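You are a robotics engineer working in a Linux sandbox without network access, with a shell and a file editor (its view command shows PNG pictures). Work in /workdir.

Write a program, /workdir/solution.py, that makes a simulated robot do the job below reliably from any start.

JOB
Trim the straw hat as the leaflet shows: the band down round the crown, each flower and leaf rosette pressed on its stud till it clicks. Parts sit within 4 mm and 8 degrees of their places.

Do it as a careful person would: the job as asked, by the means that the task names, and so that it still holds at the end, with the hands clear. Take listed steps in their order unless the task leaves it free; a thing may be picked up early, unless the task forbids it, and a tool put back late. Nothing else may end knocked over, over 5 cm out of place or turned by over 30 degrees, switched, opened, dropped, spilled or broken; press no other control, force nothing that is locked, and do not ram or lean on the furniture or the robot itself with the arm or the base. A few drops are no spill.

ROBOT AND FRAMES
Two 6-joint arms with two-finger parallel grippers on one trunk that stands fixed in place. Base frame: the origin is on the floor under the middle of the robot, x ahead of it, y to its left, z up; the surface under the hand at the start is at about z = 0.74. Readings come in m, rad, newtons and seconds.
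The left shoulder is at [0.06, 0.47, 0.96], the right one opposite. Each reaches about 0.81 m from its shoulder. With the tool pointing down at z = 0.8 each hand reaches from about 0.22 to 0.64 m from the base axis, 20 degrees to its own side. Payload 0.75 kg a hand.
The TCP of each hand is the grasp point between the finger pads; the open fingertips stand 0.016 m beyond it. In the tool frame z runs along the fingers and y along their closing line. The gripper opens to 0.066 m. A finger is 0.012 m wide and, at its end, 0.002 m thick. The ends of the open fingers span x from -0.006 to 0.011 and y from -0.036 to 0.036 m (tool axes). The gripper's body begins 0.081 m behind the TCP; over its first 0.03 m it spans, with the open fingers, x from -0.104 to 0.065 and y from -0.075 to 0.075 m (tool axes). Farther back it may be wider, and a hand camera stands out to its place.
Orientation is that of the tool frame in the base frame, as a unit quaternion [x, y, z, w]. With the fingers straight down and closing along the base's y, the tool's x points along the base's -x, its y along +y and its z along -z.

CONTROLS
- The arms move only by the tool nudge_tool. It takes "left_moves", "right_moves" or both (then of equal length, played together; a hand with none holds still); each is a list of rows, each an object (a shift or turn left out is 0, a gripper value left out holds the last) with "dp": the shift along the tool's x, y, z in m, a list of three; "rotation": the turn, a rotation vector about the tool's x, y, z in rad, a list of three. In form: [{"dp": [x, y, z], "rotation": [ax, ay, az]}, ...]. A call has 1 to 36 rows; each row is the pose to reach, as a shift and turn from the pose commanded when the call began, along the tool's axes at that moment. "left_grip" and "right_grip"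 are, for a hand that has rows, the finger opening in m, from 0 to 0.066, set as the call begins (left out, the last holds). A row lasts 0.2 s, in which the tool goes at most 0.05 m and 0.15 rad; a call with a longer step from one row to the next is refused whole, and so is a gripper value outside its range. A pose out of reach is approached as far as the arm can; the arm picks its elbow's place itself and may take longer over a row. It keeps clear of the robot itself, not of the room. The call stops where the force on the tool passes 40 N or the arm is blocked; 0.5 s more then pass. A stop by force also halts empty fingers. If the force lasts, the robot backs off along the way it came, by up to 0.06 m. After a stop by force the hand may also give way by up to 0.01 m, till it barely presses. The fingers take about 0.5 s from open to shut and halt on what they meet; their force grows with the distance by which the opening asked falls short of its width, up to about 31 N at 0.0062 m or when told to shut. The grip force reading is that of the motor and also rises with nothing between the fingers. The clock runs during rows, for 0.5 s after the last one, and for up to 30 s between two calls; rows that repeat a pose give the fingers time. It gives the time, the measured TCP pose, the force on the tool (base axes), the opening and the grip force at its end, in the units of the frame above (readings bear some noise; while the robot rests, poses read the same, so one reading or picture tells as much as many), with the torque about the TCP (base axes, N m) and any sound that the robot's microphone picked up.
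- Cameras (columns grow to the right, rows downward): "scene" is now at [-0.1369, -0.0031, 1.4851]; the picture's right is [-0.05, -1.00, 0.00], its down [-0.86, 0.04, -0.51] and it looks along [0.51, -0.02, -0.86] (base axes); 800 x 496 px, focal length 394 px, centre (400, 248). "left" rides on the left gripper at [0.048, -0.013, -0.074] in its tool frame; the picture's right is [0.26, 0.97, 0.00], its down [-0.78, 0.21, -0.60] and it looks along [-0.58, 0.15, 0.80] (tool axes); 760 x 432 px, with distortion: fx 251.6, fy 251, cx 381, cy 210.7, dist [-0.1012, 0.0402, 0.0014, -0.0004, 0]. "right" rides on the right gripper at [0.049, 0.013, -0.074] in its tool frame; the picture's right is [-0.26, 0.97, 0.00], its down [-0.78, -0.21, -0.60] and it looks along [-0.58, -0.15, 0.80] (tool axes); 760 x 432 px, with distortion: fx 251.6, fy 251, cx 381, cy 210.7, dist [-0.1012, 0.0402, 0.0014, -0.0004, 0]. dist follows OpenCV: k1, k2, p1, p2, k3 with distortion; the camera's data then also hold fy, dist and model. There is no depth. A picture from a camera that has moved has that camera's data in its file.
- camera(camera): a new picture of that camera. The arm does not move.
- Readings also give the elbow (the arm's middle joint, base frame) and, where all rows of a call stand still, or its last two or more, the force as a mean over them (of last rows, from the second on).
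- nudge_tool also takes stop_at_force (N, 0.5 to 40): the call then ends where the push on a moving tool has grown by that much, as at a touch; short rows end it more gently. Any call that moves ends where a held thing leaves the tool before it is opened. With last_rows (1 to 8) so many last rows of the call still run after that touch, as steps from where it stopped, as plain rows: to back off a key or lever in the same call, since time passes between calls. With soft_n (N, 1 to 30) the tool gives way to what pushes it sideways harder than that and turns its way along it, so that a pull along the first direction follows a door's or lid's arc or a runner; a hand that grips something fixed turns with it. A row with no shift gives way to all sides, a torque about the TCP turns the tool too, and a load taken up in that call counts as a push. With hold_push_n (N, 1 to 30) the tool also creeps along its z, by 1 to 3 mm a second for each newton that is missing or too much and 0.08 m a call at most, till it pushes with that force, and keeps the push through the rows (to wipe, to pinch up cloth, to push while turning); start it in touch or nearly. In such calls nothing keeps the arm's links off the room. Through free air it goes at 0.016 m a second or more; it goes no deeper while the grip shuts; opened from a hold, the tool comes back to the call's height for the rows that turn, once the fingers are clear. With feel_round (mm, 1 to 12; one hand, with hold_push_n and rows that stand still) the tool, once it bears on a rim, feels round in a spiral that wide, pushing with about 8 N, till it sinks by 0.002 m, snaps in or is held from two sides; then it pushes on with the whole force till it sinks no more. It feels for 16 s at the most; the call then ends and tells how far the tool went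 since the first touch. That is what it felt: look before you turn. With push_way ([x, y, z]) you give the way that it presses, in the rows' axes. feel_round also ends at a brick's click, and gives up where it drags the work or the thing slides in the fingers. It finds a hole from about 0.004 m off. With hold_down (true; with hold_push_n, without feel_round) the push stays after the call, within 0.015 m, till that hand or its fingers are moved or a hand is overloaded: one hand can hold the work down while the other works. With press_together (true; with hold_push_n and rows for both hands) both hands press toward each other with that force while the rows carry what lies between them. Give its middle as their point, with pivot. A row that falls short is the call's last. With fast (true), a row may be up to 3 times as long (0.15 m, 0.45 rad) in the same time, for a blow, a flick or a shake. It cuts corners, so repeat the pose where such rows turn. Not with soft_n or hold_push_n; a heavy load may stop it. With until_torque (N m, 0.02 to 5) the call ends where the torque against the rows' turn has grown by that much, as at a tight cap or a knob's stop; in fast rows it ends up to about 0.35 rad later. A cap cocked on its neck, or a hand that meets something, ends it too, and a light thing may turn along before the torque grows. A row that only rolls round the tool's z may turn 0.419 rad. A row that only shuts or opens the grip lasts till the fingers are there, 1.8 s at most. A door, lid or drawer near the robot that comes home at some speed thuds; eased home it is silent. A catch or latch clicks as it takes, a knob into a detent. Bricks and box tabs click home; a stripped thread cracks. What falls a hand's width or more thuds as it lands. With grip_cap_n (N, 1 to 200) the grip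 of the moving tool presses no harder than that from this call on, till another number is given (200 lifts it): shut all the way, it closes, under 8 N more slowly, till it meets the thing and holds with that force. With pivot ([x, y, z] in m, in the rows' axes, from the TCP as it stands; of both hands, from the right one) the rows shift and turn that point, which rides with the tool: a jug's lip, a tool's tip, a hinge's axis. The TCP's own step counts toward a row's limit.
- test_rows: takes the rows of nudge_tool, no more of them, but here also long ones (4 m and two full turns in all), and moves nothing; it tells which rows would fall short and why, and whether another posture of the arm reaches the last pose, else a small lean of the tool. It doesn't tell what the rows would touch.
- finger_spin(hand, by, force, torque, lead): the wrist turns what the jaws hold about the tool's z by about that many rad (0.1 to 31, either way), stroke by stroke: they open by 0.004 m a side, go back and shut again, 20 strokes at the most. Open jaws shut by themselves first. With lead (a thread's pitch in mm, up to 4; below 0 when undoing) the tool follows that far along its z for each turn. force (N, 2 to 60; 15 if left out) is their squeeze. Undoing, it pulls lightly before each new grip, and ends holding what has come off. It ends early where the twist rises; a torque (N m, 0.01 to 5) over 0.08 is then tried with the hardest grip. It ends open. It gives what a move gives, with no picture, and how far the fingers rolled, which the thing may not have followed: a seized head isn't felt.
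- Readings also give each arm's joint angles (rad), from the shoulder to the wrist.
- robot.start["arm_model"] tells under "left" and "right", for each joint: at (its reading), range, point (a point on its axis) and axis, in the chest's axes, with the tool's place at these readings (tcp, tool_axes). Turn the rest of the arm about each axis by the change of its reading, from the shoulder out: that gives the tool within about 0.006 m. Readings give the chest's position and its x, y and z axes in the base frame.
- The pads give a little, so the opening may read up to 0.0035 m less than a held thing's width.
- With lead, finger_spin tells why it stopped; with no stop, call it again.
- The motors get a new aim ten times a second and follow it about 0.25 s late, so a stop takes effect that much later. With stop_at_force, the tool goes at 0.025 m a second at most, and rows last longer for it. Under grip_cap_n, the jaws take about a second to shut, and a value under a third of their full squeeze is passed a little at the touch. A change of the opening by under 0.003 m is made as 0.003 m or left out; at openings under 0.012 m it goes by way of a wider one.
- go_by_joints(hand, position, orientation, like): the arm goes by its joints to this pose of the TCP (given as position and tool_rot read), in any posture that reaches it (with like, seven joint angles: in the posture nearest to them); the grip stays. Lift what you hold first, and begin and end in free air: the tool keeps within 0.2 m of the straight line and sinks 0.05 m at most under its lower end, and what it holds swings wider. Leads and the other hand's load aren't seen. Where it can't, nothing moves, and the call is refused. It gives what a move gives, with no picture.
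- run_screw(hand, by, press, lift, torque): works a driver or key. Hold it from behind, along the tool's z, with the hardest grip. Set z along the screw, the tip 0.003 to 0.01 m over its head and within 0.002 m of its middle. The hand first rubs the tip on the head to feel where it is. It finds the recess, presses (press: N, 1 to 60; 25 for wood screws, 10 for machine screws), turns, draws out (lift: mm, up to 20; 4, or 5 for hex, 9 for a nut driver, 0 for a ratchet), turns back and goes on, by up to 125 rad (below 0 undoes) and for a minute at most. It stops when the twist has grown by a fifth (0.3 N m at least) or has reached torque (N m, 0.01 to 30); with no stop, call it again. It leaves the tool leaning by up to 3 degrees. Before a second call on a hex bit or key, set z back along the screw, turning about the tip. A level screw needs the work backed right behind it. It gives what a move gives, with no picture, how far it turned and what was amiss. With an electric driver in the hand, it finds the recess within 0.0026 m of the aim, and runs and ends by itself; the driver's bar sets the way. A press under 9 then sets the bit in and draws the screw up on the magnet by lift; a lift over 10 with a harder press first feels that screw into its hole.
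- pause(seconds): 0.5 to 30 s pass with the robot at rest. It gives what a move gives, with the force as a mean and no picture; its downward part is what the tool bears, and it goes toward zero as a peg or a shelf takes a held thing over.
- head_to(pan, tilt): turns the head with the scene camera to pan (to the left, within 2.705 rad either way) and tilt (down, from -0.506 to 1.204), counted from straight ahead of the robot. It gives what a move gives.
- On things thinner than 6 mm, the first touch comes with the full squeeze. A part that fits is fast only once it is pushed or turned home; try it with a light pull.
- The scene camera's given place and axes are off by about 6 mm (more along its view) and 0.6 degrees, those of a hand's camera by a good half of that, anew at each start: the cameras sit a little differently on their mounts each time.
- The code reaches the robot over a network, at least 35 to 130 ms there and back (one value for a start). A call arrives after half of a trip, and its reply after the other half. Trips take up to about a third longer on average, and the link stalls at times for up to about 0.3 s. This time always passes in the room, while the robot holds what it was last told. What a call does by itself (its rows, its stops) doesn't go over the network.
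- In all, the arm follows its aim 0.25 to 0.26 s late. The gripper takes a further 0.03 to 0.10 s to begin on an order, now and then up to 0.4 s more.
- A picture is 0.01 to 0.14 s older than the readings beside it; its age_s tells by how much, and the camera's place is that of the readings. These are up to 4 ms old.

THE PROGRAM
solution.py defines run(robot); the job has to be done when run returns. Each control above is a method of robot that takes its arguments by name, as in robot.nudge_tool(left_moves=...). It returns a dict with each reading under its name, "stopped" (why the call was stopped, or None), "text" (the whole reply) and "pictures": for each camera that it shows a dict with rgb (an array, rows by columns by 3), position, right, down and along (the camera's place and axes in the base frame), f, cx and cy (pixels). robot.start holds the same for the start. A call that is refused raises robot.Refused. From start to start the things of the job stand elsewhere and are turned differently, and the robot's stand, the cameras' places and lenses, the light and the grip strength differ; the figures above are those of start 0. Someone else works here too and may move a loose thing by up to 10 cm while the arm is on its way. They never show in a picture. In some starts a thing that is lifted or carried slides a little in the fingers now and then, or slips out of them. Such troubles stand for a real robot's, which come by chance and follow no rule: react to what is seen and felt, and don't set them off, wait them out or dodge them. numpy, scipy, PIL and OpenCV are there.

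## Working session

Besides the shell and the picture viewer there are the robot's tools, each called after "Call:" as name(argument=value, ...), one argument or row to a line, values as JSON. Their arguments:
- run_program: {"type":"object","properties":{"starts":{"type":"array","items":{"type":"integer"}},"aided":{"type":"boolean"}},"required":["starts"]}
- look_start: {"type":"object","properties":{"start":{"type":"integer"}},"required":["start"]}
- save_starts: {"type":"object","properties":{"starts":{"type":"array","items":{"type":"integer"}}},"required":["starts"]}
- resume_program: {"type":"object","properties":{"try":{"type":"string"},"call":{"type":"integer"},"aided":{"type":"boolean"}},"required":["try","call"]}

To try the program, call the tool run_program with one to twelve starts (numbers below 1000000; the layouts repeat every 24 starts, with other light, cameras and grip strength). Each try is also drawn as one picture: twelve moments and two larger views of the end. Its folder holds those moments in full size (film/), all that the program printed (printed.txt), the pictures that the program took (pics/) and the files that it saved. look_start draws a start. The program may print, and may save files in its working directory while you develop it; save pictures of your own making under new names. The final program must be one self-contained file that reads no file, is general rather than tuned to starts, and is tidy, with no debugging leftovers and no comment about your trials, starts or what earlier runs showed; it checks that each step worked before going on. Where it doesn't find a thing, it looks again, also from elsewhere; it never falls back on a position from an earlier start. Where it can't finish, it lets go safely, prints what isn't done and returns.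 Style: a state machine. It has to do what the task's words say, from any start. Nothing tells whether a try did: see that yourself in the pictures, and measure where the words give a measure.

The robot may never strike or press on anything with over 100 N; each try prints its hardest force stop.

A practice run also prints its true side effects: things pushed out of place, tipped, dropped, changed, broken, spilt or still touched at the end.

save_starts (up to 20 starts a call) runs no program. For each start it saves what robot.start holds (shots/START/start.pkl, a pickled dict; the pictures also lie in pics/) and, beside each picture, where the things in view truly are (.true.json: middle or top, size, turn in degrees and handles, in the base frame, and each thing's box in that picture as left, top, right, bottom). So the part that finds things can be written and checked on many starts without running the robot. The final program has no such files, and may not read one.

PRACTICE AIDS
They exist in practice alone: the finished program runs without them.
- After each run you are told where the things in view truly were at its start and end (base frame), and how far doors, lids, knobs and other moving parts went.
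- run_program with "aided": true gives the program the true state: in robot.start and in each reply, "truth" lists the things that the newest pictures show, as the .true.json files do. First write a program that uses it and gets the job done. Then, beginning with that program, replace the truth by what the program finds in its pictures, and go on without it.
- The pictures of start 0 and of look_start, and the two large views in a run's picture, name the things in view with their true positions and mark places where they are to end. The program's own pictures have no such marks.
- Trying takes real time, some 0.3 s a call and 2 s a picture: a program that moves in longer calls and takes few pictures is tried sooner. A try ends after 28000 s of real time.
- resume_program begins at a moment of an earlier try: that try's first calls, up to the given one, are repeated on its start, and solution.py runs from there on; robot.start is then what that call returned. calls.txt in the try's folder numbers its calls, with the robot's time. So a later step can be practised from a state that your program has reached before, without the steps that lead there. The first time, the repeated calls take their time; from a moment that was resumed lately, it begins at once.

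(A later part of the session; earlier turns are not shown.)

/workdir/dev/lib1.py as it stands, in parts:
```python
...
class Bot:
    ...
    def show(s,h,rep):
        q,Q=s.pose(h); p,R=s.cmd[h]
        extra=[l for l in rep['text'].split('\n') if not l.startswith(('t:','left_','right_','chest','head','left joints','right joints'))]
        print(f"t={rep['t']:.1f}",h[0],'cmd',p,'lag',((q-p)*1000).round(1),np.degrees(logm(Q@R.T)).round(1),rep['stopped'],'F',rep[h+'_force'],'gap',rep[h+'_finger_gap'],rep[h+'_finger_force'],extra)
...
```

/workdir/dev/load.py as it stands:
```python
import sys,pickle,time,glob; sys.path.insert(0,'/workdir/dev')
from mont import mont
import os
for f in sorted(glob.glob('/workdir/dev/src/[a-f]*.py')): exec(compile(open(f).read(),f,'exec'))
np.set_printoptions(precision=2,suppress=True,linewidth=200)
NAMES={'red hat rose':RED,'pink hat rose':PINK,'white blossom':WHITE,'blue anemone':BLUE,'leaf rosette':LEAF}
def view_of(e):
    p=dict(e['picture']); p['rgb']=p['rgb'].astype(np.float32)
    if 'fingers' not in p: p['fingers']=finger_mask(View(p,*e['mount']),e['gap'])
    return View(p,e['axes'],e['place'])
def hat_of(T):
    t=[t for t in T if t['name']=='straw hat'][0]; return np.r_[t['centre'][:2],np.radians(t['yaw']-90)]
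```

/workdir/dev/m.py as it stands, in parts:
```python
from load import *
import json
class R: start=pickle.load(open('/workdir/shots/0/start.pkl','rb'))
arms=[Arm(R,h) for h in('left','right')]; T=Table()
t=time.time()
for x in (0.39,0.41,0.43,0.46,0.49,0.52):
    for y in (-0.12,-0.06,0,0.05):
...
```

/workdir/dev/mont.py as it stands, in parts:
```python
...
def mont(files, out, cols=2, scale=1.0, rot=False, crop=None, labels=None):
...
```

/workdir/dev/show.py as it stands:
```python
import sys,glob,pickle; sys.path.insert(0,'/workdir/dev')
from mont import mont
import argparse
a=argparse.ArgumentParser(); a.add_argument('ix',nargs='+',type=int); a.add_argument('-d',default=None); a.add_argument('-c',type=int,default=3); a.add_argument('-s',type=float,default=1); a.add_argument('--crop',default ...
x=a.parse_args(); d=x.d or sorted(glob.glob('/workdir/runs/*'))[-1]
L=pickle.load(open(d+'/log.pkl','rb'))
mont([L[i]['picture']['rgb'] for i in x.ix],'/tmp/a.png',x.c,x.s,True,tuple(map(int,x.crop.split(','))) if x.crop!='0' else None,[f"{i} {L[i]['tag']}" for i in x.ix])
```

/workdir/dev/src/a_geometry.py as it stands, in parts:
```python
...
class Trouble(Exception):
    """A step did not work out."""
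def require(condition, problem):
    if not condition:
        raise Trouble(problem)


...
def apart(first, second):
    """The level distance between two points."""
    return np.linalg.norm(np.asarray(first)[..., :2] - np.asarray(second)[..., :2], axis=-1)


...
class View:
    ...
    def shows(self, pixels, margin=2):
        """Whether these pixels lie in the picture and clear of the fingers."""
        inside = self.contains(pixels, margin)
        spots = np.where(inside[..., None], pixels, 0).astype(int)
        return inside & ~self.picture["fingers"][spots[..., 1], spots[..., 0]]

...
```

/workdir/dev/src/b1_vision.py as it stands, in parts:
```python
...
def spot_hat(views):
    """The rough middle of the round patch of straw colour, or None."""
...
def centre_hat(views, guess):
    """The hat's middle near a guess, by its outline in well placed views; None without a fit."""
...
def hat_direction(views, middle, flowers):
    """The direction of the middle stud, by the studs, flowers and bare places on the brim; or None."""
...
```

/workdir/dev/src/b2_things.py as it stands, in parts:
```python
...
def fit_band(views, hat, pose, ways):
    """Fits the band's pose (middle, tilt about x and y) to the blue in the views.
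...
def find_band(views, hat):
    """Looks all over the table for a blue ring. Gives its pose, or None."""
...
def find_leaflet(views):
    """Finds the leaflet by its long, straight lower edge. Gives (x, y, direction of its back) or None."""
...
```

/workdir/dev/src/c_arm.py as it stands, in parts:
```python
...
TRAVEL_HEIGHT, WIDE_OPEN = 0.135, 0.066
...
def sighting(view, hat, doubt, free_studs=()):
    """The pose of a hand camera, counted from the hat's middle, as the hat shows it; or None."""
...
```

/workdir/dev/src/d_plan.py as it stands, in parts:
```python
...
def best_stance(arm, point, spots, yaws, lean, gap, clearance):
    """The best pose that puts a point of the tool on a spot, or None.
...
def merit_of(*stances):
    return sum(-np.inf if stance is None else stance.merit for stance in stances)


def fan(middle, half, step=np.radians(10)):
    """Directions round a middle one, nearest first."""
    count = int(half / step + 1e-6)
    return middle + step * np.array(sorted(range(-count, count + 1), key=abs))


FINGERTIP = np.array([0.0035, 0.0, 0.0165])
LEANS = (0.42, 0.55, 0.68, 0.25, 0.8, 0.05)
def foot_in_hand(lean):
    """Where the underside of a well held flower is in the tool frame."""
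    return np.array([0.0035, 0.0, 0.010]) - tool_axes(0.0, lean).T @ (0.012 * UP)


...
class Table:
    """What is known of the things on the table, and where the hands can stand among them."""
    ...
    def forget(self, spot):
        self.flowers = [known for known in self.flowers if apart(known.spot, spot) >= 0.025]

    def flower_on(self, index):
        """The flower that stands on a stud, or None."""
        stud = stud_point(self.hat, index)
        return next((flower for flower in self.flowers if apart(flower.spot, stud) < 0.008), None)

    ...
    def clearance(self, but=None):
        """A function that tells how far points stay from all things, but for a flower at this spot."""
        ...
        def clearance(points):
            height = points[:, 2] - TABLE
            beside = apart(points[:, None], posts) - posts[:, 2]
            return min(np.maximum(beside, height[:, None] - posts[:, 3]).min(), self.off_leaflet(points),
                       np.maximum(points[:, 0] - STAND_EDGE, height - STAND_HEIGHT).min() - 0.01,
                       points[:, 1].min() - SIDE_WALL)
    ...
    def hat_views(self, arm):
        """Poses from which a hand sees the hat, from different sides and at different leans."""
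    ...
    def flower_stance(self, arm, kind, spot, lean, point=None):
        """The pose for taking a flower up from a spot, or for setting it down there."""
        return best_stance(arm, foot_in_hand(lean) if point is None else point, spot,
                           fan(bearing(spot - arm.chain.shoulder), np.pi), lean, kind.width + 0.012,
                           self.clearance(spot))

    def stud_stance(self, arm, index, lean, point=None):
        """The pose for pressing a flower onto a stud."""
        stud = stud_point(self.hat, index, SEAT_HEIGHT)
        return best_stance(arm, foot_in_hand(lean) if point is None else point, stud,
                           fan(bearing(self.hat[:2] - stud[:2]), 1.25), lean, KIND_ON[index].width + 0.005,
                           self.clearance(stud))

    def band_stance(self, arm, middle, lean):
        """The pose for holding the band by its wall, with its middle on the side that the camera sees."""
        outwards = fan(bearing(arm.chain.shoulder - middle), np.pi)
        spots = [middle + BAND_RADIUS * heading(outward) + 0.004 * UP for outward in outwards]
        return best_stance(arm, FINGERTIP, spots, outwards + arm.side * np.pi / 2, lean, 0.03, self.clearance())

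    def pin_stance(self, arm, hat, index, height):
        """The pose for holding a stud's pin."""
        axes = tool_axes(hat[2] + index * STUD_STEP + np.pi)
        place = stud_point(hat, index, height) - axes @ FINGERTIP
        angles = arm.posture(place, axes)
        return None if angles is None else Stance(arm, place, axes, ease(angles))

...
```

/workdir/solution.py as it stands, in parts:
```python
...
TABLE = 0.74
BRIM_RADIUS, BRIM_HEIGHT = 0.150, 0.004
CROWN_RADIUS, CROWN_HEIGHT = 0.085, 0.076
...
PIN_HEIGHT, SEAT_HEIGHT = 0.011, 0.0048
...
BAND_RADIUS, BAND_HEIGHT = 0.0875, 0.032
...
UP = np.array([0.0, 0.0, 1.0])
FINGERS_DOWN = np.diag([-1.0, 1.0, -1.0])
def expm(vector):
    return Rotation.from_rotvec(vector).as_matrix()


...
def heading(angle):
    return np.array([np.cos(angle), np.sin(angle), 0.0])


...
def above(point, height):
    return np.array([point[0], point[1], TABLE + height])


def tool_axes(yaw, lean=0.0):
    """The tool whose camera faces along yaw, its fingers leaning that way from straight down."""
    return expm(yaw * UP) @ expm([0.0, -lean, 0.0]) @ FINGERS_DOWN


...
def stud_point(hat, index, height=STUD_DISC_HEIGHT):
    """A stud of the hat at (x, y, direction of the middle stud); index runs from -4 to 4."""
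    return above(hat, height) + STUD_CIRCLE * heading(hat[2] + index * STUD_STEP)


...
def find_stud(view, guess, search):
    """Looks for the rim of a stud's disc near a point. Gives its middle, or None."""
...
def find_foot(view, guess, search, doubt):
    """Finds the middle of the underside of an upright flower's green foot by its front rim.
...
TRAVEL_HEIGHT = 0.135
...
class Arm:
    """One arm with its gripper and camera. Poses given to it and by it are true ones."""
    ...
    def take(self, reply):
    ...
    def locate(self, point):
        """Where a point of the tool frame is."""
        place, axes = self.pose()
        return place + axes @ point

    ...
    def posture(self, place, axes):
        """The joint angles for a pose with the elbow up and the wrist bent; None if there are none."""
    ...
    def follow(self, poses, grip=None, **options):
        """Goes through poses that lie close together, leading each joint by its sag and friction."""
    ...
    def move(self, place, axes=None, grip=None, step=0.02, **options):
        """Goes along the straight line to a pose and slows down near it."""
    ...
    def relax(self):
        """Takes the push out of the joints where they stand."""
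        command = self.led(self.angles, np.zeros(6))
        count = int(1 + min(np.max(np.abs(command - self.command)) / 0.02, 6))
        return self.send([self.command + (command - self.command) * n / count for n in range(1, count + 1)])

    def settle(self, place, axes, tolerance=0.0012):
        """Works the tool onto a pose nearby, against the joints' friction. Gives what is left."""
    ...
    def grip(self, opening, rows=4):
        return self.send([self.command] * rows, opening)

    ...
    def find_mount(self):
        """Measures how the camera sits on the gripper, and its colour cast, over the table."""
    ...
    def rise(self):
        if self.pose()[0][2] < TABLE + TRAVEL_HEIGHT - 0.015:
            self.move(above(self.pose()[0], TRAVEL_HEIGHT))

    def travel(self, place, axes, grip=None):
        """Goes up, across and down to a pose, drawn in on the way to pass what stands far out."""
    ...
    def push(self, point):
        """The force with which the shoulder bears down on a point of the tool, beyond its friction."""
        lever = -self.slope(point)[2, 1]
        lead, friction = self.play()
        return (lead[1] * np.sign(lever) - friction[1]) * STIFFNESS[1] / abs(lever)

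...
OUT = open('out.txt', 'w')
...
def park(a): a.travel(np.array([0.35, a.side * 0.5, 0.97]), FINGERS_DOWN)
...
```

```bash
cd /workdir/dev; sed -i 's/^LEANS = .*/STUD_LEANS = (0.42, 0.55, 0.32)   # at these the camera sees under a held flower\nLEANS = STUD_LEANS + (0.68, 0.15, 0.8, 0.0)/' src/d_plan.py
cat > src/f_job.py <<'E'


# ---------------------------------------------------------------- the job

Move = namedtuple("Move", "merit arm flower lean stud")   # no stud: onto the crown, to be taken anew
BAND_HOME = BRIM_HEIGHT + BAND_HEIGHT / 2


class Job:
    """The state machine. Each state is a method that returns the next one."""

    def __init__(self, robot):
        self.robot = robot
        self.arms = [Arm(robot, "left"), Arm(robot, "right")]
        self.table = Table()
        self.band, self.band_on = None, False
        self.seated, self.tries = set(), Counter()
        self.arm = self.move = self.foot = None
        self.calibrated = False

    def run(self):
        state = self.prepare
        while state is not None:
            try:
                state = state()
            except (Trouble, self.robot.Refused) as trouble:
                print(f"{state.__name__}: {trouble}")
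                state = None if state == self.finish else self.recover
        self.report()

    def may_try(self, what, limit):
        self.tries[what] += 1
        return self.tries[what] <= limit

    def use(self, arm):
        """Gives the table to one arm; the other waits at the side."""
        self.other(arm).park()
        self.arm = arm
        return arm

    def other(self, arm):
        return self.arms[1 - self.arms.index(arm)]

    def open_studs(self):
        return [stud for stud in KIND_ON if stud not in self.seated]

    # ---- looking

    def look_from(self, arm, place, axes):
        self.use(arm).travel(place, axes, grip=WIDE_OPEN)
        arm.grip(WIDE_OPEN, 1)
        return arm.look()

    def overview(self, arm):
        """Pictures of an arm's side of the table; each new survey takes them from elsewhere."""
        aside = (0.28, 0.16, 0.40)[self.tries["survey"] % 3]
        poses = [(above([x, arm.side * aside], 0.2), tool_axes(-arm.side * 0.26, lean))
                 for x, lean in ((0.27, 0.0), (0.36, 0.1), (0.45, 0.2), (0.5, 0.45))]
        return [self.look_from(arm, *pose) for pose in poses if arm.posture(*pose) is not None]

    def hat_pictures(self, arm, count):
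        return [self.look_from(arm, stance.place, stance.axes)
                for stance in list(self.table.hat_views(arm))[:count]]

    def read_hat(self, views):
        """Takes the hat's pose, and the flowers, from views; looks round the hat until it is sure."""
        table = self.table
        for count in (4, 5, 6):
            guess = spot_hat(views) if views else table.hat
            middle = None if guess is None or not views else centre_hat(views, guess)
            if middle is not None:
                table.hat[:2] = middle
            views = [view for arm in (self.arm, self.other(self.arm)) for view in self.hat_pictures(arm, count)]
            guess = spot_hat(views)
            middle = None if guess is None else centre_hat(views, guess)
            if middle is None:
                continue
            table.flowers = [flower for flower in table.flowers
                             if min(apart(flower.spot, middle), apart(flower.spot, table.hat)) > BRIM_RADIUS]
            table.hat[:2] = middle
            for view in views:
                table.note(view)
            direction = hat_direction(views, middle, table.flowers)
            if direction is not None:
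                table.hat[2] = direction
                return views
        raise Trouble("the hat and its studs were not found")

    def take_stock(self, views):
        table = self.table
        table.leaflet, table.flowers = find_leaflet(views), []
        for view in views:
            table.note(view)
        if not self.band_on:
            self.band = find_band(views, table.hat)

    def follow_hat(self, view):
        """Makes sure that the hat is still about where it was."""
        middle = centre_hat([view], self.table.hat)
        require(middle is None or apart(middle, self.table.hat) < 0.012, "the hat has moved")
        if middle is not None:
            self.table.hat[:2] = middle

    # ---- states: getting to know the table

    def prepare(self):
        for arm in self.arms:
            for x in (0.35, 0.42, 0.28):
                arm.travel(above([x, arm.side * 0.42], 0.23), FINGERS_DOWN, grip=WIDE_OPEN)
                if arm.find_mount():
                    break
        return self.calibrate_arms

    def calibrate_arms(self):
        table, sightings, close = self.table, [], []
        wide = [view for arm in self.arms for view in self.overview(arm)]
        middle = spot_hat(wide)
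        require(middle is not None, "the hat was not found")
        table.hat = np.r_[middle, 0.0]
        for arm in self.arms[::-1]:
            for number, stance in zip(range(6), table.hat_views(arm)):
                close.append(self.look_from(arm, stance.place, stance.axes))
                seen = sighting(close[-1], table.hat, (0.03, 0.1) if number < 2 else (0.008, 0.03))
                sightings += [seen] * (seen is not None)
                calibrate(self.arms, sightings, table.hat)

        def placed(views):
            return [view.picture["arm"].view(view.picture) for view in views]

        self.take_stock(placed(wide + close))
        direction = hat_direction(placed(close), table.hat[:2], table.flowers)
        require(direction is not None, "the hat's studs were not found")
        table.hat[2] = direction
        sightings = [sighting(view, table.hat, (0.005, 0.02), list(KIND_ON)) for view in placed(close)]
        agreeing = calibrate(self.arms, [seen for seen in sightings if seen is not None], table.hat)
        require(len(agreeing) >= len(close) - 2, "the pictures of the hat disagree")
        self.take_stock(placed(wide + close))
        self.calibrated = True
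        return self.choose

    def survey(self):
        self.tries["survey"] += 1
        views = [view for arm in self.arms for view in self.overview(arm)]
        self.take_stock(views + self.read_hat(views))
        return self.choose

    # ---- states: deciding

    def choose(self):
        if not self.band_on and self.may_try("band", 6):
            return self.survey if self.band is None else self.fetch_band
        studs = [stud for stud in self.open_studs() if self.tries[KIND_ON[stud]] < 12]
        if not studs:
            return self.inspect
        awkward = any(max(merit_of(self.table.stud_stance(arm, stud, lean))
                          for arm in self.arms for lean in STUD_LEANS) < -1.0 for stud in studs)
        if awkward and self.may_try("turn", 14):
            return self.turn_hat
        kind = KIND_ON[studs[0]]
        self.tries[kind] += 1
        self.move = self.best_move(kind, [stud for stud in studs if stud in kind.studs])
        return self.survey if self.move is None else self.fetch_flower

    def best_move(self, kind, studs):
        """Which arm takes which loose flower of a kind where; None if there is none to take."""
        table, moves = self.table, []
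        loose = [flower for flower in table.flowers if flower.kind is kind
                 and all(apart(flower.spot, stud_point(table.hat, stud)) > 0.02 for stud in self.seated)]
        seats = {(arm, lean, stud): merit_of(table.stud_stance(arm, stud, lean)) - abs(lean - STUD_LEANS[0])
                 for arm in self.arms for lean in STUD_LEANS for stud in studs}
        for flower in loose:
            on_crown = flower.spot[2] > TABLE + CROWN_HEIGHT / 2
            for arm in self.arms:
                for lean in LEANS:
                    merit = merit_of(table.flower_stance(arm, kind, flower.spot, lean))
                    if merit > -np.inf:
                        merit += 2 * (apart(flower.spot, table.hat) < BRIM_RADIUS) + 5 * on_crown
                        moves += [Move(merit + seats.get((arm, lean, stud), -np.inf), arm, flower, lean, stud)
                                  for stud in studs]
                        if not on_crown and self.crown_stance(arm, kind, lean) is not None:
                            detour = 1.2 + abs(lean - STUD_LEANS[0])
                            moves.append(Move(merit + max(seats.values()) - detour, arm, flower, lean, None))
        return max((move for move in moves if move.merit > -np.inf), key=lambda move: move.merit, default=None)

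    def crown_stance(self, arm, kind, lean, point=None):
        """The pose for setting a flower down on the crown, where either hand can take it."""
        middle = above(self.table.hat, CROWN_HEIGHT)
        spots = [middle + 0.04 * heading(np.pi - arm.side * angle) for angle in (0.0, 0.8)]
        stances = (self.table.flower_stance(arm, kind, spot, lean, point) for spot in spots)
        return next((stance for stance in stances if stance is not None), None)

    # ---- states: the band

    def fetch_band(self):
        table, home = self.table, above(self.table.hat, CROWN_HEIGHT - 0.006)
        options = [(merit_of(table.band_stance(arm, self.band[:3], lean), table.band_stance(arm, home, lean)) - lean,
                    number, lean) for number, arm in enumerate(self.arms) for lean in (0.0, 0.3, 0.5)]
        merit, number, self.band_lean = max(options)
        if merit == -np.inf:
            return self.turn_hat
        arm = self.use(self.arms[number])
        for _ in range(3):
            stance = table.band_stance(arm, self.band[:3], self.band_lean)
            require(stance is not None, "there is no room to take the band")
            view = self.look_from(arm, stance.place + 0.07 * UP, stance.axes)
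            table.note(view)
            before, self.band = self.band, fit_band([view], table.hat, self.band, np.diag([0.015, 0.015, 0.002, 0.03, 0.03]))
            require(self.band is not None, "the band is not where it was")
            if apart(before, self.band) < 0.008:
                break
        grasp = stance.place + self.band[:3] - before[:3]
        grasp[2] += np.cross(np.r_[self.band[3:], 0.0], grasp - self.band[:3])[2]
        require(arm.move(grasp + 0.03 * UP, stance.axes, grip=0.03) and arm.move(grasp, stance.axes, step=0.006),
                "the fingers met something at the band")
        arm.settle(grasp, stance.axes)
        arm.grip(0.0, 6)
        arm.move(above(grasp, 0.15), stance.axes, step=0.012)
        return self.lower_band

    def held_band(self, views):
        arm = self.arm
        place, axes = arm.pose()
        middle = place + axes @ (FINGERTIP + [0.0, arm.side * BAND_RADIUS, 0.0]) - 0.004 * UP
        pose = fit_band(views, self.table.hat, np.r_[middle, 0, 0], np.diag([0.008, 0.008, 0.006, 0.06, 0.06]))
        require(pose is not None, "the band is not in the fingers")
        return pose

    def lower_band(self):
        arm, helper, table = self.arm, self.other(self.arm), self.table
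        stance = table.band_stance(arm, above(table.hat, CROWN_HEIGHT - 0.006), self.band_lean)
        arm.travel(above(stance.place, 0.15), stance.axes)
        lookout = best_stance(helper, np.zeros(3), above(table.hat + [0.0, helper.side * 0.24, 0.0], 0.15),
                              fan(-helper.side * np.pi / 2, 0.5), 0.5, WIDE_OPEN, table.clearance())
        if lookout is not None:
            helper.travel(lookout.place, lookout.axes)
        views = [arm.look()] + [helper.look()] * (lookout is not None)
        band = self.held_band(views)
        middle = centre_hat(views, table.hat)
        require(middle is not None and apart(middle, table.hat) < 0.02, "the hat has moved")
        table.hat[:2] = middle

        place, axes = arm.pose()
        level = expm(-np.r_[band[3:], 0.0])
        release = above(middle, CROWN_HEIGHT - 0.006) + level @ (place - band[:3])
        arm.move(release + 0.03 * UP, level @ axes, step=0.008)
        arm.settle(release + 0.03 * UP, level @ axes)
        arm.move(release, level @ axes, step=0.004)
        arm.grip(0.012, 5)
        arm.rise()
        return self.check_band

    def check_band(self):
        table = self.table
        views = [view for arm in (self.other(self.arm), self.arm) for view in self.hat_pictures(arm, 2)]
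        middle = centre_hat(views, table.hat)
        require(middle is not None and apart(middle, table.hat) < 0.02, "the hat has moved")
        table.hat[:2] = middle
        band = fit_band(views, table.hat, np.r_[above(middle, BAND_HOME + 0.01), 0, 0],
                        np.diag([0.001, 0.001, 0.02, 0.08, 0.08]))
        require(band is not None and apart(band, middle) < 0.008, "the band is not round the crown")
        self.band = band
        self.band_on = band[2] - TABLE < BAND_HOME + 0.003 and np.linalg.norm(band[3:]) < 0.06
        return self.choose if self.band_on or not self.may_try("push", 5) else self.push_band

    def push_band(self):
        raise Trouble("the band is not down")

    # ---- states: turning the hat

    def turn_hat(self):
        table = self.table
        stroke = table.best_stroke(self.arms, self.open_studs())
        if stroke is None:
            self.tries["turn"] += 100
            return self.choose
        arm, stud, path = stroke
        hover = table.pin_stance(arm, table.hat, stud, 0.03)
        self.use(arm).travel(above(hover.place, TRAVEL_HEIGHT), hover.axes, grip=0.024)
        self.follow_hat(arm.look())
        arm.move(hover.place, hover.axes)
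        pin = stud_point(table.hat, stud)
        seen = find_stud(arm.look(), pin, 0.012)
        require(seen is not None, "the stud to pull on is not there")
        grasp = table.pin_stance(arm, table.hat + np.r_[(seen - pin)[:2], 0.0], stud, 0.0065)
        arm.move(grasp.place, grasp.axes, step=0.004)
        arm.settle(grasp.place, grasp.axes, 0.001)
        arm.grip(0.0, 8)
        if arm.gap > 0.002:
            stances = [table.pin_stance(arm, hat, stud, 0.0075) for hat in path]
            arm.follow([(stance.place, stance.axes) for stance in stances if stance is not None])
            table.hat = path[-1]
        arm.grip(0.024)
        self.read_hat([])
        return self.choose

    # ---- states: a flower

    def fetch_flower(self):
        table, (_, arm, flower, lean, _) = self.table, self.move
        kind, opening = flower.kind, flower.kind.width + 0.018
        self.use(arm)
        for _ in range(3):
            stance = table.flower_stance(arm, kind, flower.spot, lean)
            require(stance is not None, f"there is no room to take the {kind.name}")
            arm.travel(stance.place + 0.048 * UP, stance.axes, grip=opening)
            table.forget(flower.spot)
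            near = [seen for seen in table.note(arm.look()) if seen.kind is kind and apart(seen.spot, flower.spot) < 0.03]
            if not near:
                return self.choose
            shift, flower = near[0].spot - flower.spot, near[0]
            if np.linalg.norm(shift) < 0.01:
                break
        grasp = stance.place + shift
        require(arm.move(grasp + 0.03 * UP, stance.axes, step=0.008) and arm.move(grasp, stance.axes, step=0.006),
                f"the fingers met something at the {kind.name}")
        arm.settle(grasp, stance.axes)
        arm.grip(0.0, 6)
        require(arm.gap > 0.7 * kind.width, f"the {kind.name} is not well in the fingers")
        table.forget(flower.spot)
        self.foot = foot_in_hand(lean)
        arm.move(grasp + 0.06 * UP, stance.axes, step=0.012)
        seen = self.check_hold(arm.look(), 0.01)
        return self.seat_flower if seen and self.move.stud is not None else self.set_down

    def check_hold(self, view, doubt):
        """Makes sure that the flower is still held, and measures where its foot is. Tells if it shows."""
        arm = self.arm
        if arm.gap < 0.01:
            self.foot = None
            raise Trouble(f"the {self.move.flower.kind.name} slipped out")
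        foot = find_foot(view, arm.locate(self.foot), 0.008, doubt)
        if foot is not None:
            place, axes = arm.pose()
            self.foot = axes.T @ (foot - place)
        return foot is not None

    def let_go(self):
        arm = self.arm
        arm.relax()
        arm.grip(arm.gap + 0.012, 3)
        self.foot = None
        arm.move(arm.pose()[0] + 0.06 * UP, step=0.01)

    def set_down(self):
        arm, table, kind = self.arm, self.table, self.move.flower.kind
        stance = self.crown_stance(arm, kind, self.move.lean, self.foot)
        require(stance is not None, "the crown is out of reach")
        arm.travel(stance.place + 0.04 * UP, stance.axes)
        view = arm.look()
        self.check_hold(view, 0.002)
        self.follow_hat(view)
        arm.move(stance.place + 0.012 * UP, stance.axes, step=0.008)
        arm.touch_down(self.foot, above(arm.locate(self.foot), CROWN_HEIGHT + 0.002), 0.006)
        table.flowers.append(Flower(kind, above(arm.locate(self.foot), CROWN_HEIGHT), 1.0))
        self.let_go()
        return self.choose

    def seat_flower(self):
        arm, table, index = self.arm, self.table, self.move.stud
        stance = table.stud_stance(arm, index, self.move.lean, self.foot)
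        if stance is None:
            return self.set_down
        axes = stance.axes
        arm.travel(above(stance.place, TRAVEL_HEIGHT), axes)
        view = arm.look()
        self.check_hold(view, 0.002)
        self.follow_hat(view)
        clicks = arm.clicks
        for aside in ((0, 0), (0, 0), (0.0015, 0), (-0.0015, 0), (0, 0.0015), (0, -0.0015)):
            stud = stud_point(table.hat, index)
            if arm.adrift:
                arm.travel(above(stud, 0.04) - axes @ self.foot, axes)
            arm.move(above(stud, 0.031) - axes @ self.foot, axes, step=0.015)
            arm.move(above(stud, 0.026) - axes @ self.foot, axes, step=0.002)
            view = arm.look()
            seen = find_stud(view, stud, 0.008)
            if not self.check_hold(view, 0.0005):
                break
            require(seen is not None, "the stud is not where it was")
            table.hat[:2] += (seen - stud)[:2]
            arm.touch_down(self.foot, above(seen + axes @ np.r_[aside, 0.0], PIN_HEIGHT), 0.009)
            if arm.clicks > clicks or arm.locate(self.foot)[2] - TABLE < PIN_HEIGHT - 0.0025:
                if arm.clicks == clicks:
                    arm.press(self.foot, 30)
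                self.let_go()
                table.flowers.append(Flower(self.move.flower.kind, stud_point(table.hat, index, BRIM_HEIGHT), 1.0))
                if arm.clicks == clicks:
                    return self.press_top
                self.seated.add(index)
                return self.choose
        return self.set_down

    def press_top(self):
        raise Trouble("no click")

    # ---- states: ending

    def inspect(self):
        table = self.table
        self.read_hat([])
        for index in sorted(self.seated):
            flower = table.flower_on(index)
            if flower is None or flower.kind is not KIND_ON[index]:
                print("not seen", index)
        return self.finish

    def recover(self):
        if not self.may_try("recovery", 25):
            return self.finish
        if self.foot is not None and self.may_try(("set down", self.tries["survey"]), 1):
            return self.set_down
        for arm in self.arms:
            if arm.gap < 0.06:
                arm.relax()
                arm.grip(arm.gap + 0.012)
        self.foot = None
        if self.calibrated:
            return self.survey
        self.tries["survey"] += 1
        return self.prepare if self.may_try("calibration", 4) else self.finish

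    def finish(self):
        for arm in self.arms:
            arm.park()

    def report(self):
        missing = ["the band"] * (not self.band_on) + [f"the {KIND_ON[stud].name} on stud {stud}" for stud in self.open_studs()]
        print("Not done: " + ", ".join(missing) if missing else "The hat is trimmed.")


def run(robot):
    Job(robot).run()
E
cat > src/x_debug.py <<'E'


import pickle, time, traceback, zlib
np.set_printoptions(precision=1, suppress=True, linewidth=220)
LOG = []; TRUTH = {}; OUT = open('out.txt', 'w'); JOB = []
NAMES = {'red hat rose': RED, 'pink hat rose': PINK, 'white blossom': WHITE, 'blue anemone': BLUE, 'leaf rosette': LEAF}
def say(*a): print(*a, file=OUT, flush=True)
_print = print
def print(*a): say('!!!!', *a); _print(*a)
class Proxy:
    def __init__(s, r): s.r = r; s.start = r.start; s.Refused = r.Refused; s.t = 0; s.calls = 0; s.truth = r.start.get('truth') or []; s.note(s.truth)
    def note(s, T):
        for t in T:
            if t['name'] in ('straw hat', 'blue hat band') or (t['name'] == 'leaflet' and abs(t['centre'][1]) < 0.4): TRUTH[t['name']] = t
    def __getattr__(s, n):
        def call(**k):
            s.calls += 1; rep = getattr(s.r, n)(**k); s.t = rep.get('t', s.t)
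            if n == 'camera': s.truth = rep.get('truth') or []; s.note(s.truth)
            else:
                extra = [l for l in rep['text'].split('\n') if l and not l.startswith(('t:', 'left_', 'right_', 'chest', 'head', 'left joints', 'right joints'))]
                if extra or rep['stopped']: say('      ..', s.calls, n, rep['stopped'], [e[:150] for e in extra], np.array(rep['left_force']), np.array(rep['right_force']))
            return rep
        return call
def near_truth(arm, at, kind=None):
    c = [t for t in arm.robot.truth if t['name'] in NAMES and (kind is None or NAMES[t['name']] is kind)]
    return min(c, key=lambda t: np.linalg.norm(np.array(t['centre']) - at)) if c else None
_look = Arm.look
def look(self):
    v = _look(self); p, R = self.pose()
    pic = {k: x for k, x in v.picture.items() if k not in ('arm', 'rgb', 'fingers')}
    pic['png'] = cv2.imencode('.webp', v.rgb.round().clip(0, 255).astype(np.uint8), [cv2.IMWRITE_WEBP_QUALITY, 101])[1]
    LOG.append(dict(tag=JOB[0].tag, h=self.hand, picture=pic, axes=v.axes, place=v.place, p=p, R=R, gap=self.gap, truth=self.robot.truth, mount=(self.mount.axes, self.mount.place), hat=None if JOB[0].table.hat is None else JOB[0].table.hat.copy(), foot=JOB[0].foot, call=self.robot.calls))
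    return v
Arm.look = look
def wrap_state(name):
    f = getattr(Job, name)
    def g(self):
        self.tag = name
        if name != 'choose': say(f't={self.robot.t:.0f} call={self.robot.calls} pic={len(LOG)}', name, *(([self.move.arm.hand, self.move.flower.kind.name, self.move.flower.spot * 1000, 'lean', self.move.lean, 'stud', self.move.stud, 'merit %.1f' % self.move.merit]) if name == 'fetch_flower' else []))
        r = f(self); T = self.table
        if name in ('calibrate_arms', 'survey', 'turn_hat', 'inspect'):
            h = TRUTH.get('straw hat'); say('   hat', T.hat[:2] * 1000, np.degrees(T.hat[2]).round(1) % 360, 'true', h and (h['centre'][:2], (h['yaw'] - 90) % 360))
        if name in ('calibrate_arms', 'survey'):
            l = TRUTH.get('leaflet'); b = TRUTH.get('blue hat band')
            say('   leaflet', None if T.leaflet is None else T.leaflet * [1000, 1000, 57.3], l and (l['centre'][0] - 0.0965, l['centre'][1], l['yaw'] + 90), 'band', None if self.band is None else self.band * [1e3, 1e3, 1e3, 57, 57], b and b['centre'])
            say('   flowers', len(T.flowers), *[f"{f.kind.name[:3]}{(f.spot * 1000).round().astype(int)}" for f in T.flowers])
        if name == 'check_band': b = TRUTH.get('blue hat band'); say('   band', self.band * [1e3, 1e3, 1e3, 57, 57], b and (b['centre'], b['tilt']))
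        return r
    g.__name__ = name; setattr(Job, name, g)
for n in 'prepare calibrate_arms survey choose fetch_band lower_band check_band push_band turn_hat fetch_flower set_down seat_flower press_top inspect recover finish right_flower'.split():
    if hasattr(Job, n): wrap_state(n)
_hold = Job.check_hold
def check_hold(self, view, doubt):
    a = self.arm; before = self.foot; r = _hold(self, view, doubt); p, R = a.pose(); t = near_truth(a, p, self.move.flower.kind)
    free = find_foot(view, a.locate(self.foot), 0.004, 0.01); W = tool_axes(0, self.move.lean); n = foot_in_hand(self.move.lean)
    say('   hold', len(LOG) - 1, r, 'gap', a.gap, 'foot-nom', W @ (self.foot - n) * 1000, 'free', None if free is None else W @ (R.T @ (free - p) - n) * 1000, 'true', t and (W @ (R.T @ (np.array(t['centre']) - self.move.flower.kind.height / 2 * UP - p) - n) * 1000, t['tilt'])); return r
Job.check_hold = check_hold
_td = Arm.touch_down
def touch_down(self, point, target, depth):
    c = self.clicks; t = self.robot.t; _td(self, point, target, depth); say('   touch', (self.locate(point) - above(target, 0)) * 1000, 'push %.1f' % self.push(point), 'F', self.force, 'click' * (self.clicks - c), 'dt %.0f' % (self.robot.t - t), np.degrees(self.angles).round())
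Arm.touch_down = touch_down
_press = Arm.press
def press(self, point, force):
    c = self.clicks; _press(self, point, force); say('   press h %.1f' % ((self.locate(point)[2] - TABLE) * 1000), 'push %.1f' % self.push(point), 'F', self.force, 'click' * (self.clicks - c), self.gap)
Arm.press = press
_cal = calibrate
def calibrate(arms, sightings, hat):
    r = _cal(arms, sightings, hat)
    if len(sightings) > 9 or len(r) < len(sightings): say('   cal', len(r), len(sightings), hat[:2] * 1000)
    return r
_hb = Job.held_band
def held_band(self, views):
    r = _hb(self, views); b = TRUTH.get('blue hat band'); say('   held band', r * [1e3, 1e3, 1e3, 57, 57], b and (b['centre'], b['tilt'])); return r
Job.held_band = held_band
_bs = Table.best_stroke
def best_stroke(self, *a):
    r = _bs(self, *a); say('   stroke', r and (r[0].hand, r[1], r[2][-1] * [1000, 1000, 57.3])); return r
Table.best_stroke = best_stroke
def run(robot):
    job = Job(Proxy(robot)); JOB.append(job); job.tag = ''
    try: job.run()
    except Exception: say(traceback.format_exc()); raise
    finally: pickle.dump(LOG, open('log.pkl', 'wb')); say('END t=%.0f' % job.robot.t, dict((getattr(k, 'name', k), v) for k, v in job.tries.items()))
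E
cat > mk.sh <<'E'
#!/bin/bash
cd /workdir/dev/src; cat [a-f]*.py $(for x in "$@"; do echo $x.py; done) > /workdir/solution.py; python -m py_compile /workdir/solution.py; wc -l /workdir/solution.py
E
python - <<'E'
s=open('/workdir/dev/load.py').read()
s=s.replace("p=dict(e['picture']); p['rgb']=p['rgb'].astype(np.float32)","p=dict(e['picture']); p['rgb']=(cv2.imdecode(p['png'],1) if 'png' in p else p['rgb']).astype(np.float32)")
s+='''def log(d):
    return pickle.load(open(sorted(glob.glob('/workdir/runs/'+d))[-1]+'/log.pkl','rb'))
'''
open('/workdir/dev/load.py','w').write(s)
open('/workdir/dev/show.py','w').write('''from load import *
import argparse
a=argparse.ArgumentParser(); a.add_argument('d'); a.add_argument('ix',nargs='+',type=int); a.add_argument('-c',type=int,default=3); a.add_argument('-s',type=float,default=1); a.add_argument('--crop',default='200,60,560,400')
x=a.parse_args(); L=log(x.d)
mont([view_of(L[i]).rgb for i in x.ix],'/tmp/a.png',x.c,x.s,True,tuple(map(int,x.crop.split(','))) if x.crop!='0' else None,[f"{i} {L[i]['tag']}" for i in x.ix])
''')
E
./mk.sh x_debug; df -h /workdir | tail -1
```

```text
1763 /workdir/solution.py
/dev/vda        252G  2.7G   79G   4% /
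```

Call:
run_program(
  starts=[0],
  aided=true,
)

```text
start 0: the program crashed; ended at 0 s after 0 calls; force stops 0; side effects: none; picture: runs/018_start0/film.png
truly, at the start (base frame, m): straw hat middle [0.491, 0.004, 0.778], turned -92.0 degrees; blue hat band middle [0.394, 0.277, 0.756], turned -86.0 degrees; leaf rosette middle [0.39, -0.197, 0.752], turned 66.0 degrees; blue anemone middle [0.277, -0.413, 0.751], turned -39.0 degrees; pink hat rose middle [0.646, 0.352, 0.756], turned 0.0 degrees; white blossom middle [0.522, -0.412, 0.751], turned 106.0 degrees; red hat rose middle [0.488, -0.313, 0.758], turned -61.0 degrees; white blossom middle [0.295, -0.125, 0.751], turned 92.0 degrees; pink hat rose middle [0.443, -0.417, 0.756], turned 85.0 degrees; blue anemone middle [0.553, 0.244, 0.751], turned -76.0 degrees; leaf rosette middle [0.489, -0.231, 0.752], turned -108.0 degrees; large orange ribbon reel middle [0.778, -0.458, 0.753], turned -70.0 degrees; leaflet middle [0.782, -0.06, 0.873], turned -89.0 degrees
truly, at the end (base frame, m): straw hat middle [0.491, 0.004, 0.778], turned -92.0 degrees; blue hat band middle [0.394, 0.277, 0.756], turned -86.0 degrees; leaf rosette middle [0.39, -0.197, 0.752], turned 66.0 degrees; blue anemone middle [0.277, -0.413, 0.751], turned -39.0 degrees; pink hat rose middle [0.646, 0.352, 0.756], turned 0.0 degrees; white blossom middle [0.522, -0.412, 0.751], turned 106.0 degrees; red hat rose middle [0.488, -0.313, 0.758], turned -61.0 degrees; white blossom middle [0.295, -0.125, 0.751], turned 92.0 degrees; pink hat rose middle [0.443, -0.417, 0.756], turned 85.0 degrees; blue anemone middle [0.553, 0.244, 0.751], turned -76.0 degrees; leaf rosette middle [0.489, -0.231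, 0.752], turned -108.0 degrees; large orange ribbon reel middle [0.778, -0.458, 0.753], turned -70.0 degrees; leaflet middle [0.782, -0.06, 0.873], turned -89.0 degrees
Traceback (most recent call last):
  File "solution.py", line 1761, in run
    try: job.run()
         ~~~~~~~^^
  File "solution.py", line 1273, in run
    state = state()
  File "solution.py", line 1719, in g
    if name != 'choose': say(f't={self.robot.t:.0f} call={self.robot.calls} pic={len(LOG)}', name, *(([self.move.arm.hand, self.move.flower.kind.name, self.move.flower.spot * 1000, 'lean', self.move.lean, 'stud', self.move.stud, 'merit %.1f' % self.move.merit]) if name == 'fetch_flower' else []))
                         ~~~^^^^^^^^^^^^^^^^^^^^^^^^^^^^^^^^^^^^^^^^^^^^^^^^^^^^^^^^^^^^^^^^^^^^^^^^^^^^^^^^^^^^^^^^^^^^^^^^^^^^^^^^^^^^^^^^^^^^^^^^^^^^^^^^^^^^^^^^^^^^^^^^^^^^^^^^^^^^^^^^^^^^^^^^^^^^^^^^^^^^^^^^^^^^^^^^^^^^^^^^^^^^^^^^^^^^^^^^^^^^^^^^^^^^^^^^^^^^^^^^^^^^^^^^^^^^^^^^^^^^^^^^^^^^^
  File "solution.py", line 1687, in say
    def say(*a): print(*a, file=OUT, flush=True)
                 ~~~~~^^^^^^^^^^^^^^^^^^^^^^^^^^
TypeError: print() got an unexpected keyword argument 'file'

During handling of the above exception, another exception occurred:

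Traceback (most recent call last):
  File "solution.py", line 1762, in run
    except Exception: say(traceback.format_exc()); raise
                      ~~~^^^^^^^^^^^^^^^^^^^^^^^^
  File "solution.py", line 1687, in say
    def say(*a): print(*a, file=OUT, flush=True)
                 ~~~~~^^^^^^^^^^^^^^^^^^^^^^^^^^
TypeError: print() got an unexpected keyword argument 'file'

During handling of the above exception, another exception occurred:

Traceback (most recent call last):
  File "solution.py", line 1763, in run
    finally: pickle.dump(LOG, open('log.pkl', 'wb')); say('END t=%.0f' % job.robot.t, dict((getattr(k, 'name', k), v) for k, v in job.tries.items()))
                                                      ~~~^^^^^^^^^^^^^^^^^^^^^^^^^^^^^^^^^^^^^^^^^^^^^^^^^^^^^^^^^^^^^^^^^^^^^^^^^^^^^^^^^^^^^^^^^^^^
  File "solution.py", line 1687, in say
    def say(*a): print(*a, file=OUT, flush=True)
                 ~~~~~^^^^^^^^^^^^^^^^^^^^^^^^^^
TypeError: print() got an unexpected keyword argument 'file'
```

```bash
cd /workdir/dev; sed -i 's/^def say(\*a): print(/def say(*a): _print(/' src/x_debug.py; wc -l src/[a-f]*.py; grep -n "^def \|^class " src/b1_vision.py src/b2_things.py | cut -c1-90; ./mk.sh x_debug
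```

```text
  172 src/a_geometry.py
  368 src/b1_vision.py
  127 src/b2_things.py
  391 src/c_arm.py
  190 src/d_plan.py
  432 src/f_job.py
 1680 total
src/b1_vision.py:5:def colour_gains(view):
src/b1_vision.py:16:def finger_edges(gap):
src/b1_vision.py:28:def edge_offsets(profiles, offsets, span):
src/b1_vision.py:36:def fit_camera_mount(view, gap):
src/b1_vision.py:76:def finger_mask(mount, gap):
src/b1_vision.py:91:def table_plan(views, images, height):
src/b1_vision.py:98:def disc(radius):
src/b1_vision.py:103:def peak(plan, height):
src/b1_vision.py:110:def spot_hat(views):
src/b1_vision.py:119:def straw_outline(view, hat):
src/b1_vision.py:150:def outline_misfit(view, rays, hat, metric=False):
src/b1_vision.py:165:def find_stud(view, guess, search):
src/b1_vision.py:211:def behind_crown(view, hat, points):
src/b1_vision.py:219:def in_sight(view, hat, point):
src/b1_vision.py:226:def stud_near(view, hat, guess, search):
src/b1_vision.py:232:def centre_hat(views, guess):
src/b1_vision.py:248:def hat_direction(views, middle, flowers):
src/b1_vision.py:275:def fit_hat(view, hat, doubt, free_studs=()):
src/b1_vision.py:323:def find_foot(view, guess, search, doubt):
src/b2_things.py:8:def find_flowers(view, hat):
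src/b2_things.py:32:def measure_flower(view, hat, kind, outline):
src/b2_things.py:54:def band_wall(poses):
src/b2_things.py:63:def band_match(view, blue, hat, points):
src/b2_things.py:75:def blueness(view):
src/b2_things.py:80:def fit_band(views, hat, pose, ways):
src/b2_things.py:97:def find_band(views, hat):
src/b2_things.py:109:def find_leaflet(views):
1763 /workdir/solution.py
```

Call:
run_program(
  starts=[0],
  aided=true,
)

```text
start 0: the program ran to its end; ended at 2884 s after 2210 calls; force stops 0; side effects: none; picture: runs/019_start0/film.png
truly, at the start (base frame, m): straw hat middle [0.491, 0.004, 0.778], turned -92.0 degrees; blue hat band middle [0.394, 0.277, 0.756], turned -86.0 degrees; leaf rosette middle [0.39, -0.197, 0.752], turned 66.0 degrees; blue anemone middle [0.277, -0.413, 0.751], turned -39.0 degrees; pink hat rose middle [0.646, 0.352, 0.756], turned 0.0 degrees; white blossom middle [0.522, -0.412, 0.751], turned 106.0 degrees; red hat rose middle [0.488, -0.313, 0.758], turned -61.0 degrees; white blossom middle [0.295, -0.125, 0.751], turned 92.0 degrees; pink hat rose middle [0.443, -0.417, 0.756], turned 85.0 degrees; blue anemone middle [0.553, 0.244, 0.751], turned -76.0 degrees; leaf rosette middle [0.489, -0.231, 0.752], turned -108.0 degrees; large orange ribbon reel middle [0.778, -0.458, 0.753], turned -70.0 degrees; leaflet middle [0.782, -0.06, 0.873], turned -89.0 degrees
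truly, at the end (base frame, m): straw hat middle [0.491, 0.004, 0.778], turned -92.0 degrees; blue hat band middle [0.394, 0.277, 0.756], turned -86.0 degrees; leaf rosette middle [0.39, -0.197, 0.752], turned 66.0 degrees; blue anemone middle [0.277, -0.413, 0.751], turned -39.0 degrees; pink hat rose middle [0.646, 0.352, 0.756], turned 0.0 degrees; white blossom middle [0.522, -0.412, 0.751], turned 106.0 degrees; red hat rose middle [0.488, -0.313, 0.758], turned -61.0 degrees; white blossom middle [0.295, -0.125, 0.751], turned 92.0 degrees; pink hat rose middle [0.443, -0.417, 0.756], turned 85.0 degrees; blue anemone middle [0.553, 0.244, 0.751], turned -76.0 degrees; leaf rosette middle [0.489, -0.231, 0.752], turned -108.0 degrees; drilled block middle [0.508, 0.855, 0.761], turned -90.0 degrees
survey: the hat and its studs were not found
survey: the hat and its studs were not found
survey: the hat and its studs were not found
survey: the hat and its studs were not found
survey: the hat and its studs were not found
survey: the hat and its studs were not found
survey: the hat and its studs were not found
survey: the hat and its studs were not found
survey: the hat and its studs were not found
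survey: the hat and its studs were not found
survey: the hat and its studs were not found
survey: the hat and its studs were not found
survey: the hat and its studs were not found
survey: the hat and its studs were not found
survey: the hat and its studs were not found
survey: the hat and its studs were not found
survey: the hat and its studs were not found
survey: the hat and its studs were not found
survey: the hat and its studs were not found
survey: the hat and its studs were not found
survey: the hat and its studs were not found
survey: the hat and its studs were not found
survey: the hat and its studs were not found
survey: the hat and its studs were not found
survey: the hat and its studs were not found
survey: the hat and its studs were not found
Not done: the band, the red rose on stud 0, the white blossom on stud -1, the white blossom on stud 1, the pink rose on stud -2, the pink rose on stud 2, the blue anemone on stud -3, the blue anemone on stud 3, the leaf rosette on stud -4, the leaf rosette on stud 4
```

```bash
cd /workdir; cut -c1-230 $(ls -d runs/* | tail -1)/out.txt
```

```text
t=0 call=0 pic=0 prepare
t=11 call=8 pic=0 calibrate_arms
   cal 10 10 [494.7   1.5]
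   cal 11 11 [494.5   1.4]
   cal 12 12 [494.5   1.5]
   cal 12 12 [497.2  -1.2]
   hat [497.2  -1.2] 177.1 true ([0.491, 0.004], 178.0)
   leaflet [ 210.  -185.    -1.5] (0.6855, -0.06, 1.0) band [404.4 274.7 755.7   0.   -0.1] [0.394, 0.277, 0.756]
   flowers 5 pin[656 347 740] blu[ 279 -417  740] pin[ 445 -423  740] whi[ 524 -418  740] blu[564 239 740]
t=148 call=105 pic=20 fetch_band
t=148 call=105 pic=20 turn_hat
   stroke None
   hat [497.2  -1.2] 177.1 true ([0.491, 0.004], 178.0)
t=148 call=105 pic=20 fetch_band
t=148 call=105 pic=20 turn_hat
   stroke None
   hat [497.2  -1.2] 177.1 true ([0.491, 0.004], 178.0)
t=148 call=105 pic=20 fetch_band
t=148 call=105 pic=20 turn_hat
   stroke None
   hat [497.2  -1.2] 177.1 true ([0.491, 0.004], 178.0)
t=148 call=105 pic=20 fetch_band
t=148 call=105 pic=20 turn_hat
   stroke None
   hat [497.2  -1.2] 177.1 true ([0.491, 0.004], 178.0)
t=148 call=105 pic=20 fetch_band
t=148 call=105 pic=20 turn_hat
   stroke None
   hat [497.2  -1.2] 177.1 true ([0.491, 0.004], 178.0)
t=148 call=105 pic=20 fetch_band
t=148 call=105 pic=20 turn_hat
   stroke None
   hat [497.2  -1.2] 177.1 true ([0.491, 0.004], 178.0)
t=148 call=105 pic=20 survey
!!!! survey: the hat and its studs were not found
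t=268 call=186 pic=37 recover
t=268 call=186 pic=37 survey
!!!! survey: the hat and its studs were not found
t=371 call=267 pic=54 recover
t=371 call=267 pic=54 survey
!!!! survey: the hat and its studs were not found
t=474 call=347 pic=71 recover
t=474 call=347 pic=71 survey
!!!! survey: the hat and its studs were not found
t=580 call=428 pic=88 recover
t=580 call=428 pic=88 survey
!!!! survey: the hat and its studs were not found
t=684 call=509 pic=105 recover
t=684 call=509 pic=105 survey
!!!! survey: the hat and its studs were not found
t=789 call=590 pic=122 recover
t=789 call=590 pic=122 survey
!!!! survey: the hat and its studs were not found
t=896 call=671 pic=139 recover
t=896 call=671 pic=139 survey
!!!! survey: the hat and its studs were not found
t=997 call=751 pic=156 recover
t=997 call=751 pic=156 survey
!!!! survey: the hat and its studs were not found
t=1101 call=832 pic=173 recover
t=1101 call=832 pic=173 survey
!!!! survey: the hat and its studs were not found
t=1208 call=913 pic=190 recover
t=1208 call=913 pic=190 survey
!!!! survey: the hat and its studs were not found
t=1311 call=994 pic=207 recover
t=1311 call=994 pic=207 survey
!!!! survey: the hat and its studs were not found
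t=1415 call=1075 pic=224 recover
t=1415 call=1075 pic=224 survey
!!!! survey: the hat and its studs were not found
t=1522 call=1156 pic=241 recover
t=1522 call=1156 pic=241 survey
!!!! survey: the hat and its studs were not found
t=1624 call=1237 pic=258 recover
t=1624 call=1237 pic=258 survey
!!!! survey: the hat and its studs were not found
t=1729 call=1318 pic=275 recover
t=1729 call=1318 pic=275 survey
!!!! survey: the hat and its studs were not found
t=1836 call=1399 pic=292 recover
t=1836 call=1399 pic=292 survey
!!!! survey: the hat and its studs were not found
t=1939 call=1480 pic=309 recover
t=1939 call=1480 pic=309 survey
!!!! survey: the hat and its studs were not found
t=2043 call=1561 pic=326 recover
t=2043 call=1561 pic=326 survey
!!!! survey: the hat and its studs were not found
t=2150 call=1642 pic=343 recover
t=2150 call=1642 pic=343 survey
!!!! survey: the hat and its studs were not found
t=2252 call=1723 pic=360 recover
t=2252 call=1723 pic=360 survey
!!!! survey: the hat and its studs were not found
t=2357 call=1804 pic=377 recover
t=2357 call=1804 pic=377 survey
!!!! survey: the hat and its studs were not found
t=2464 call=1885 pic=394 recover
t=2464 call=1885 pic=394 survey
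!!!! survey: the hat and its studs were not found
t=2565 call=1965 pic=411 recover
t=2565 call=1965 pic=411 survey
!!!! survey: the hat and its studs were not found
t=2670 call=2046 pic=428 recover
t=2670 call=2046 pic=428 survey
!!!! survey: the hat and its studs were not found
t=2776 call=2127 pic=445 recover
t=2776 call=2127 pic=445 survey
!!!! survey: the hat and its studs were not found
t=2877 call=2207 pic=462 recover
t=2877 call=2207 pic=462 finish
!!!! Not done: the band, the red rose on stud 0, the white blossom on stud -1, the white blossom on stud 1, the pink rose on stud -2, the pink rose on stud 2, the blue anemone on stud -3, the blue anemone on stud 3, the leaf roset
END t=2884 {'band': 7, 'turn': 601, 'red rose': 1, 'survey': 26, 'recovery': 26}
```

```bash
cd /workdir/dev; rm -f /tmp/a.png; cat > m.py <<'E'
from load import *
L=log('019*'); V=[view_of(e) for e in L[:20]]
mont([v.rgb for v in V[:8]],'/tmp/a.png',4,0.55,True)
pickle.dump(L[:54],open('/workdir/runs/019_start0/log.pkl','wb'))
E
python m.py; du -sh ../runs/019_start0
```

```text
229M	../runs/019_start0
```

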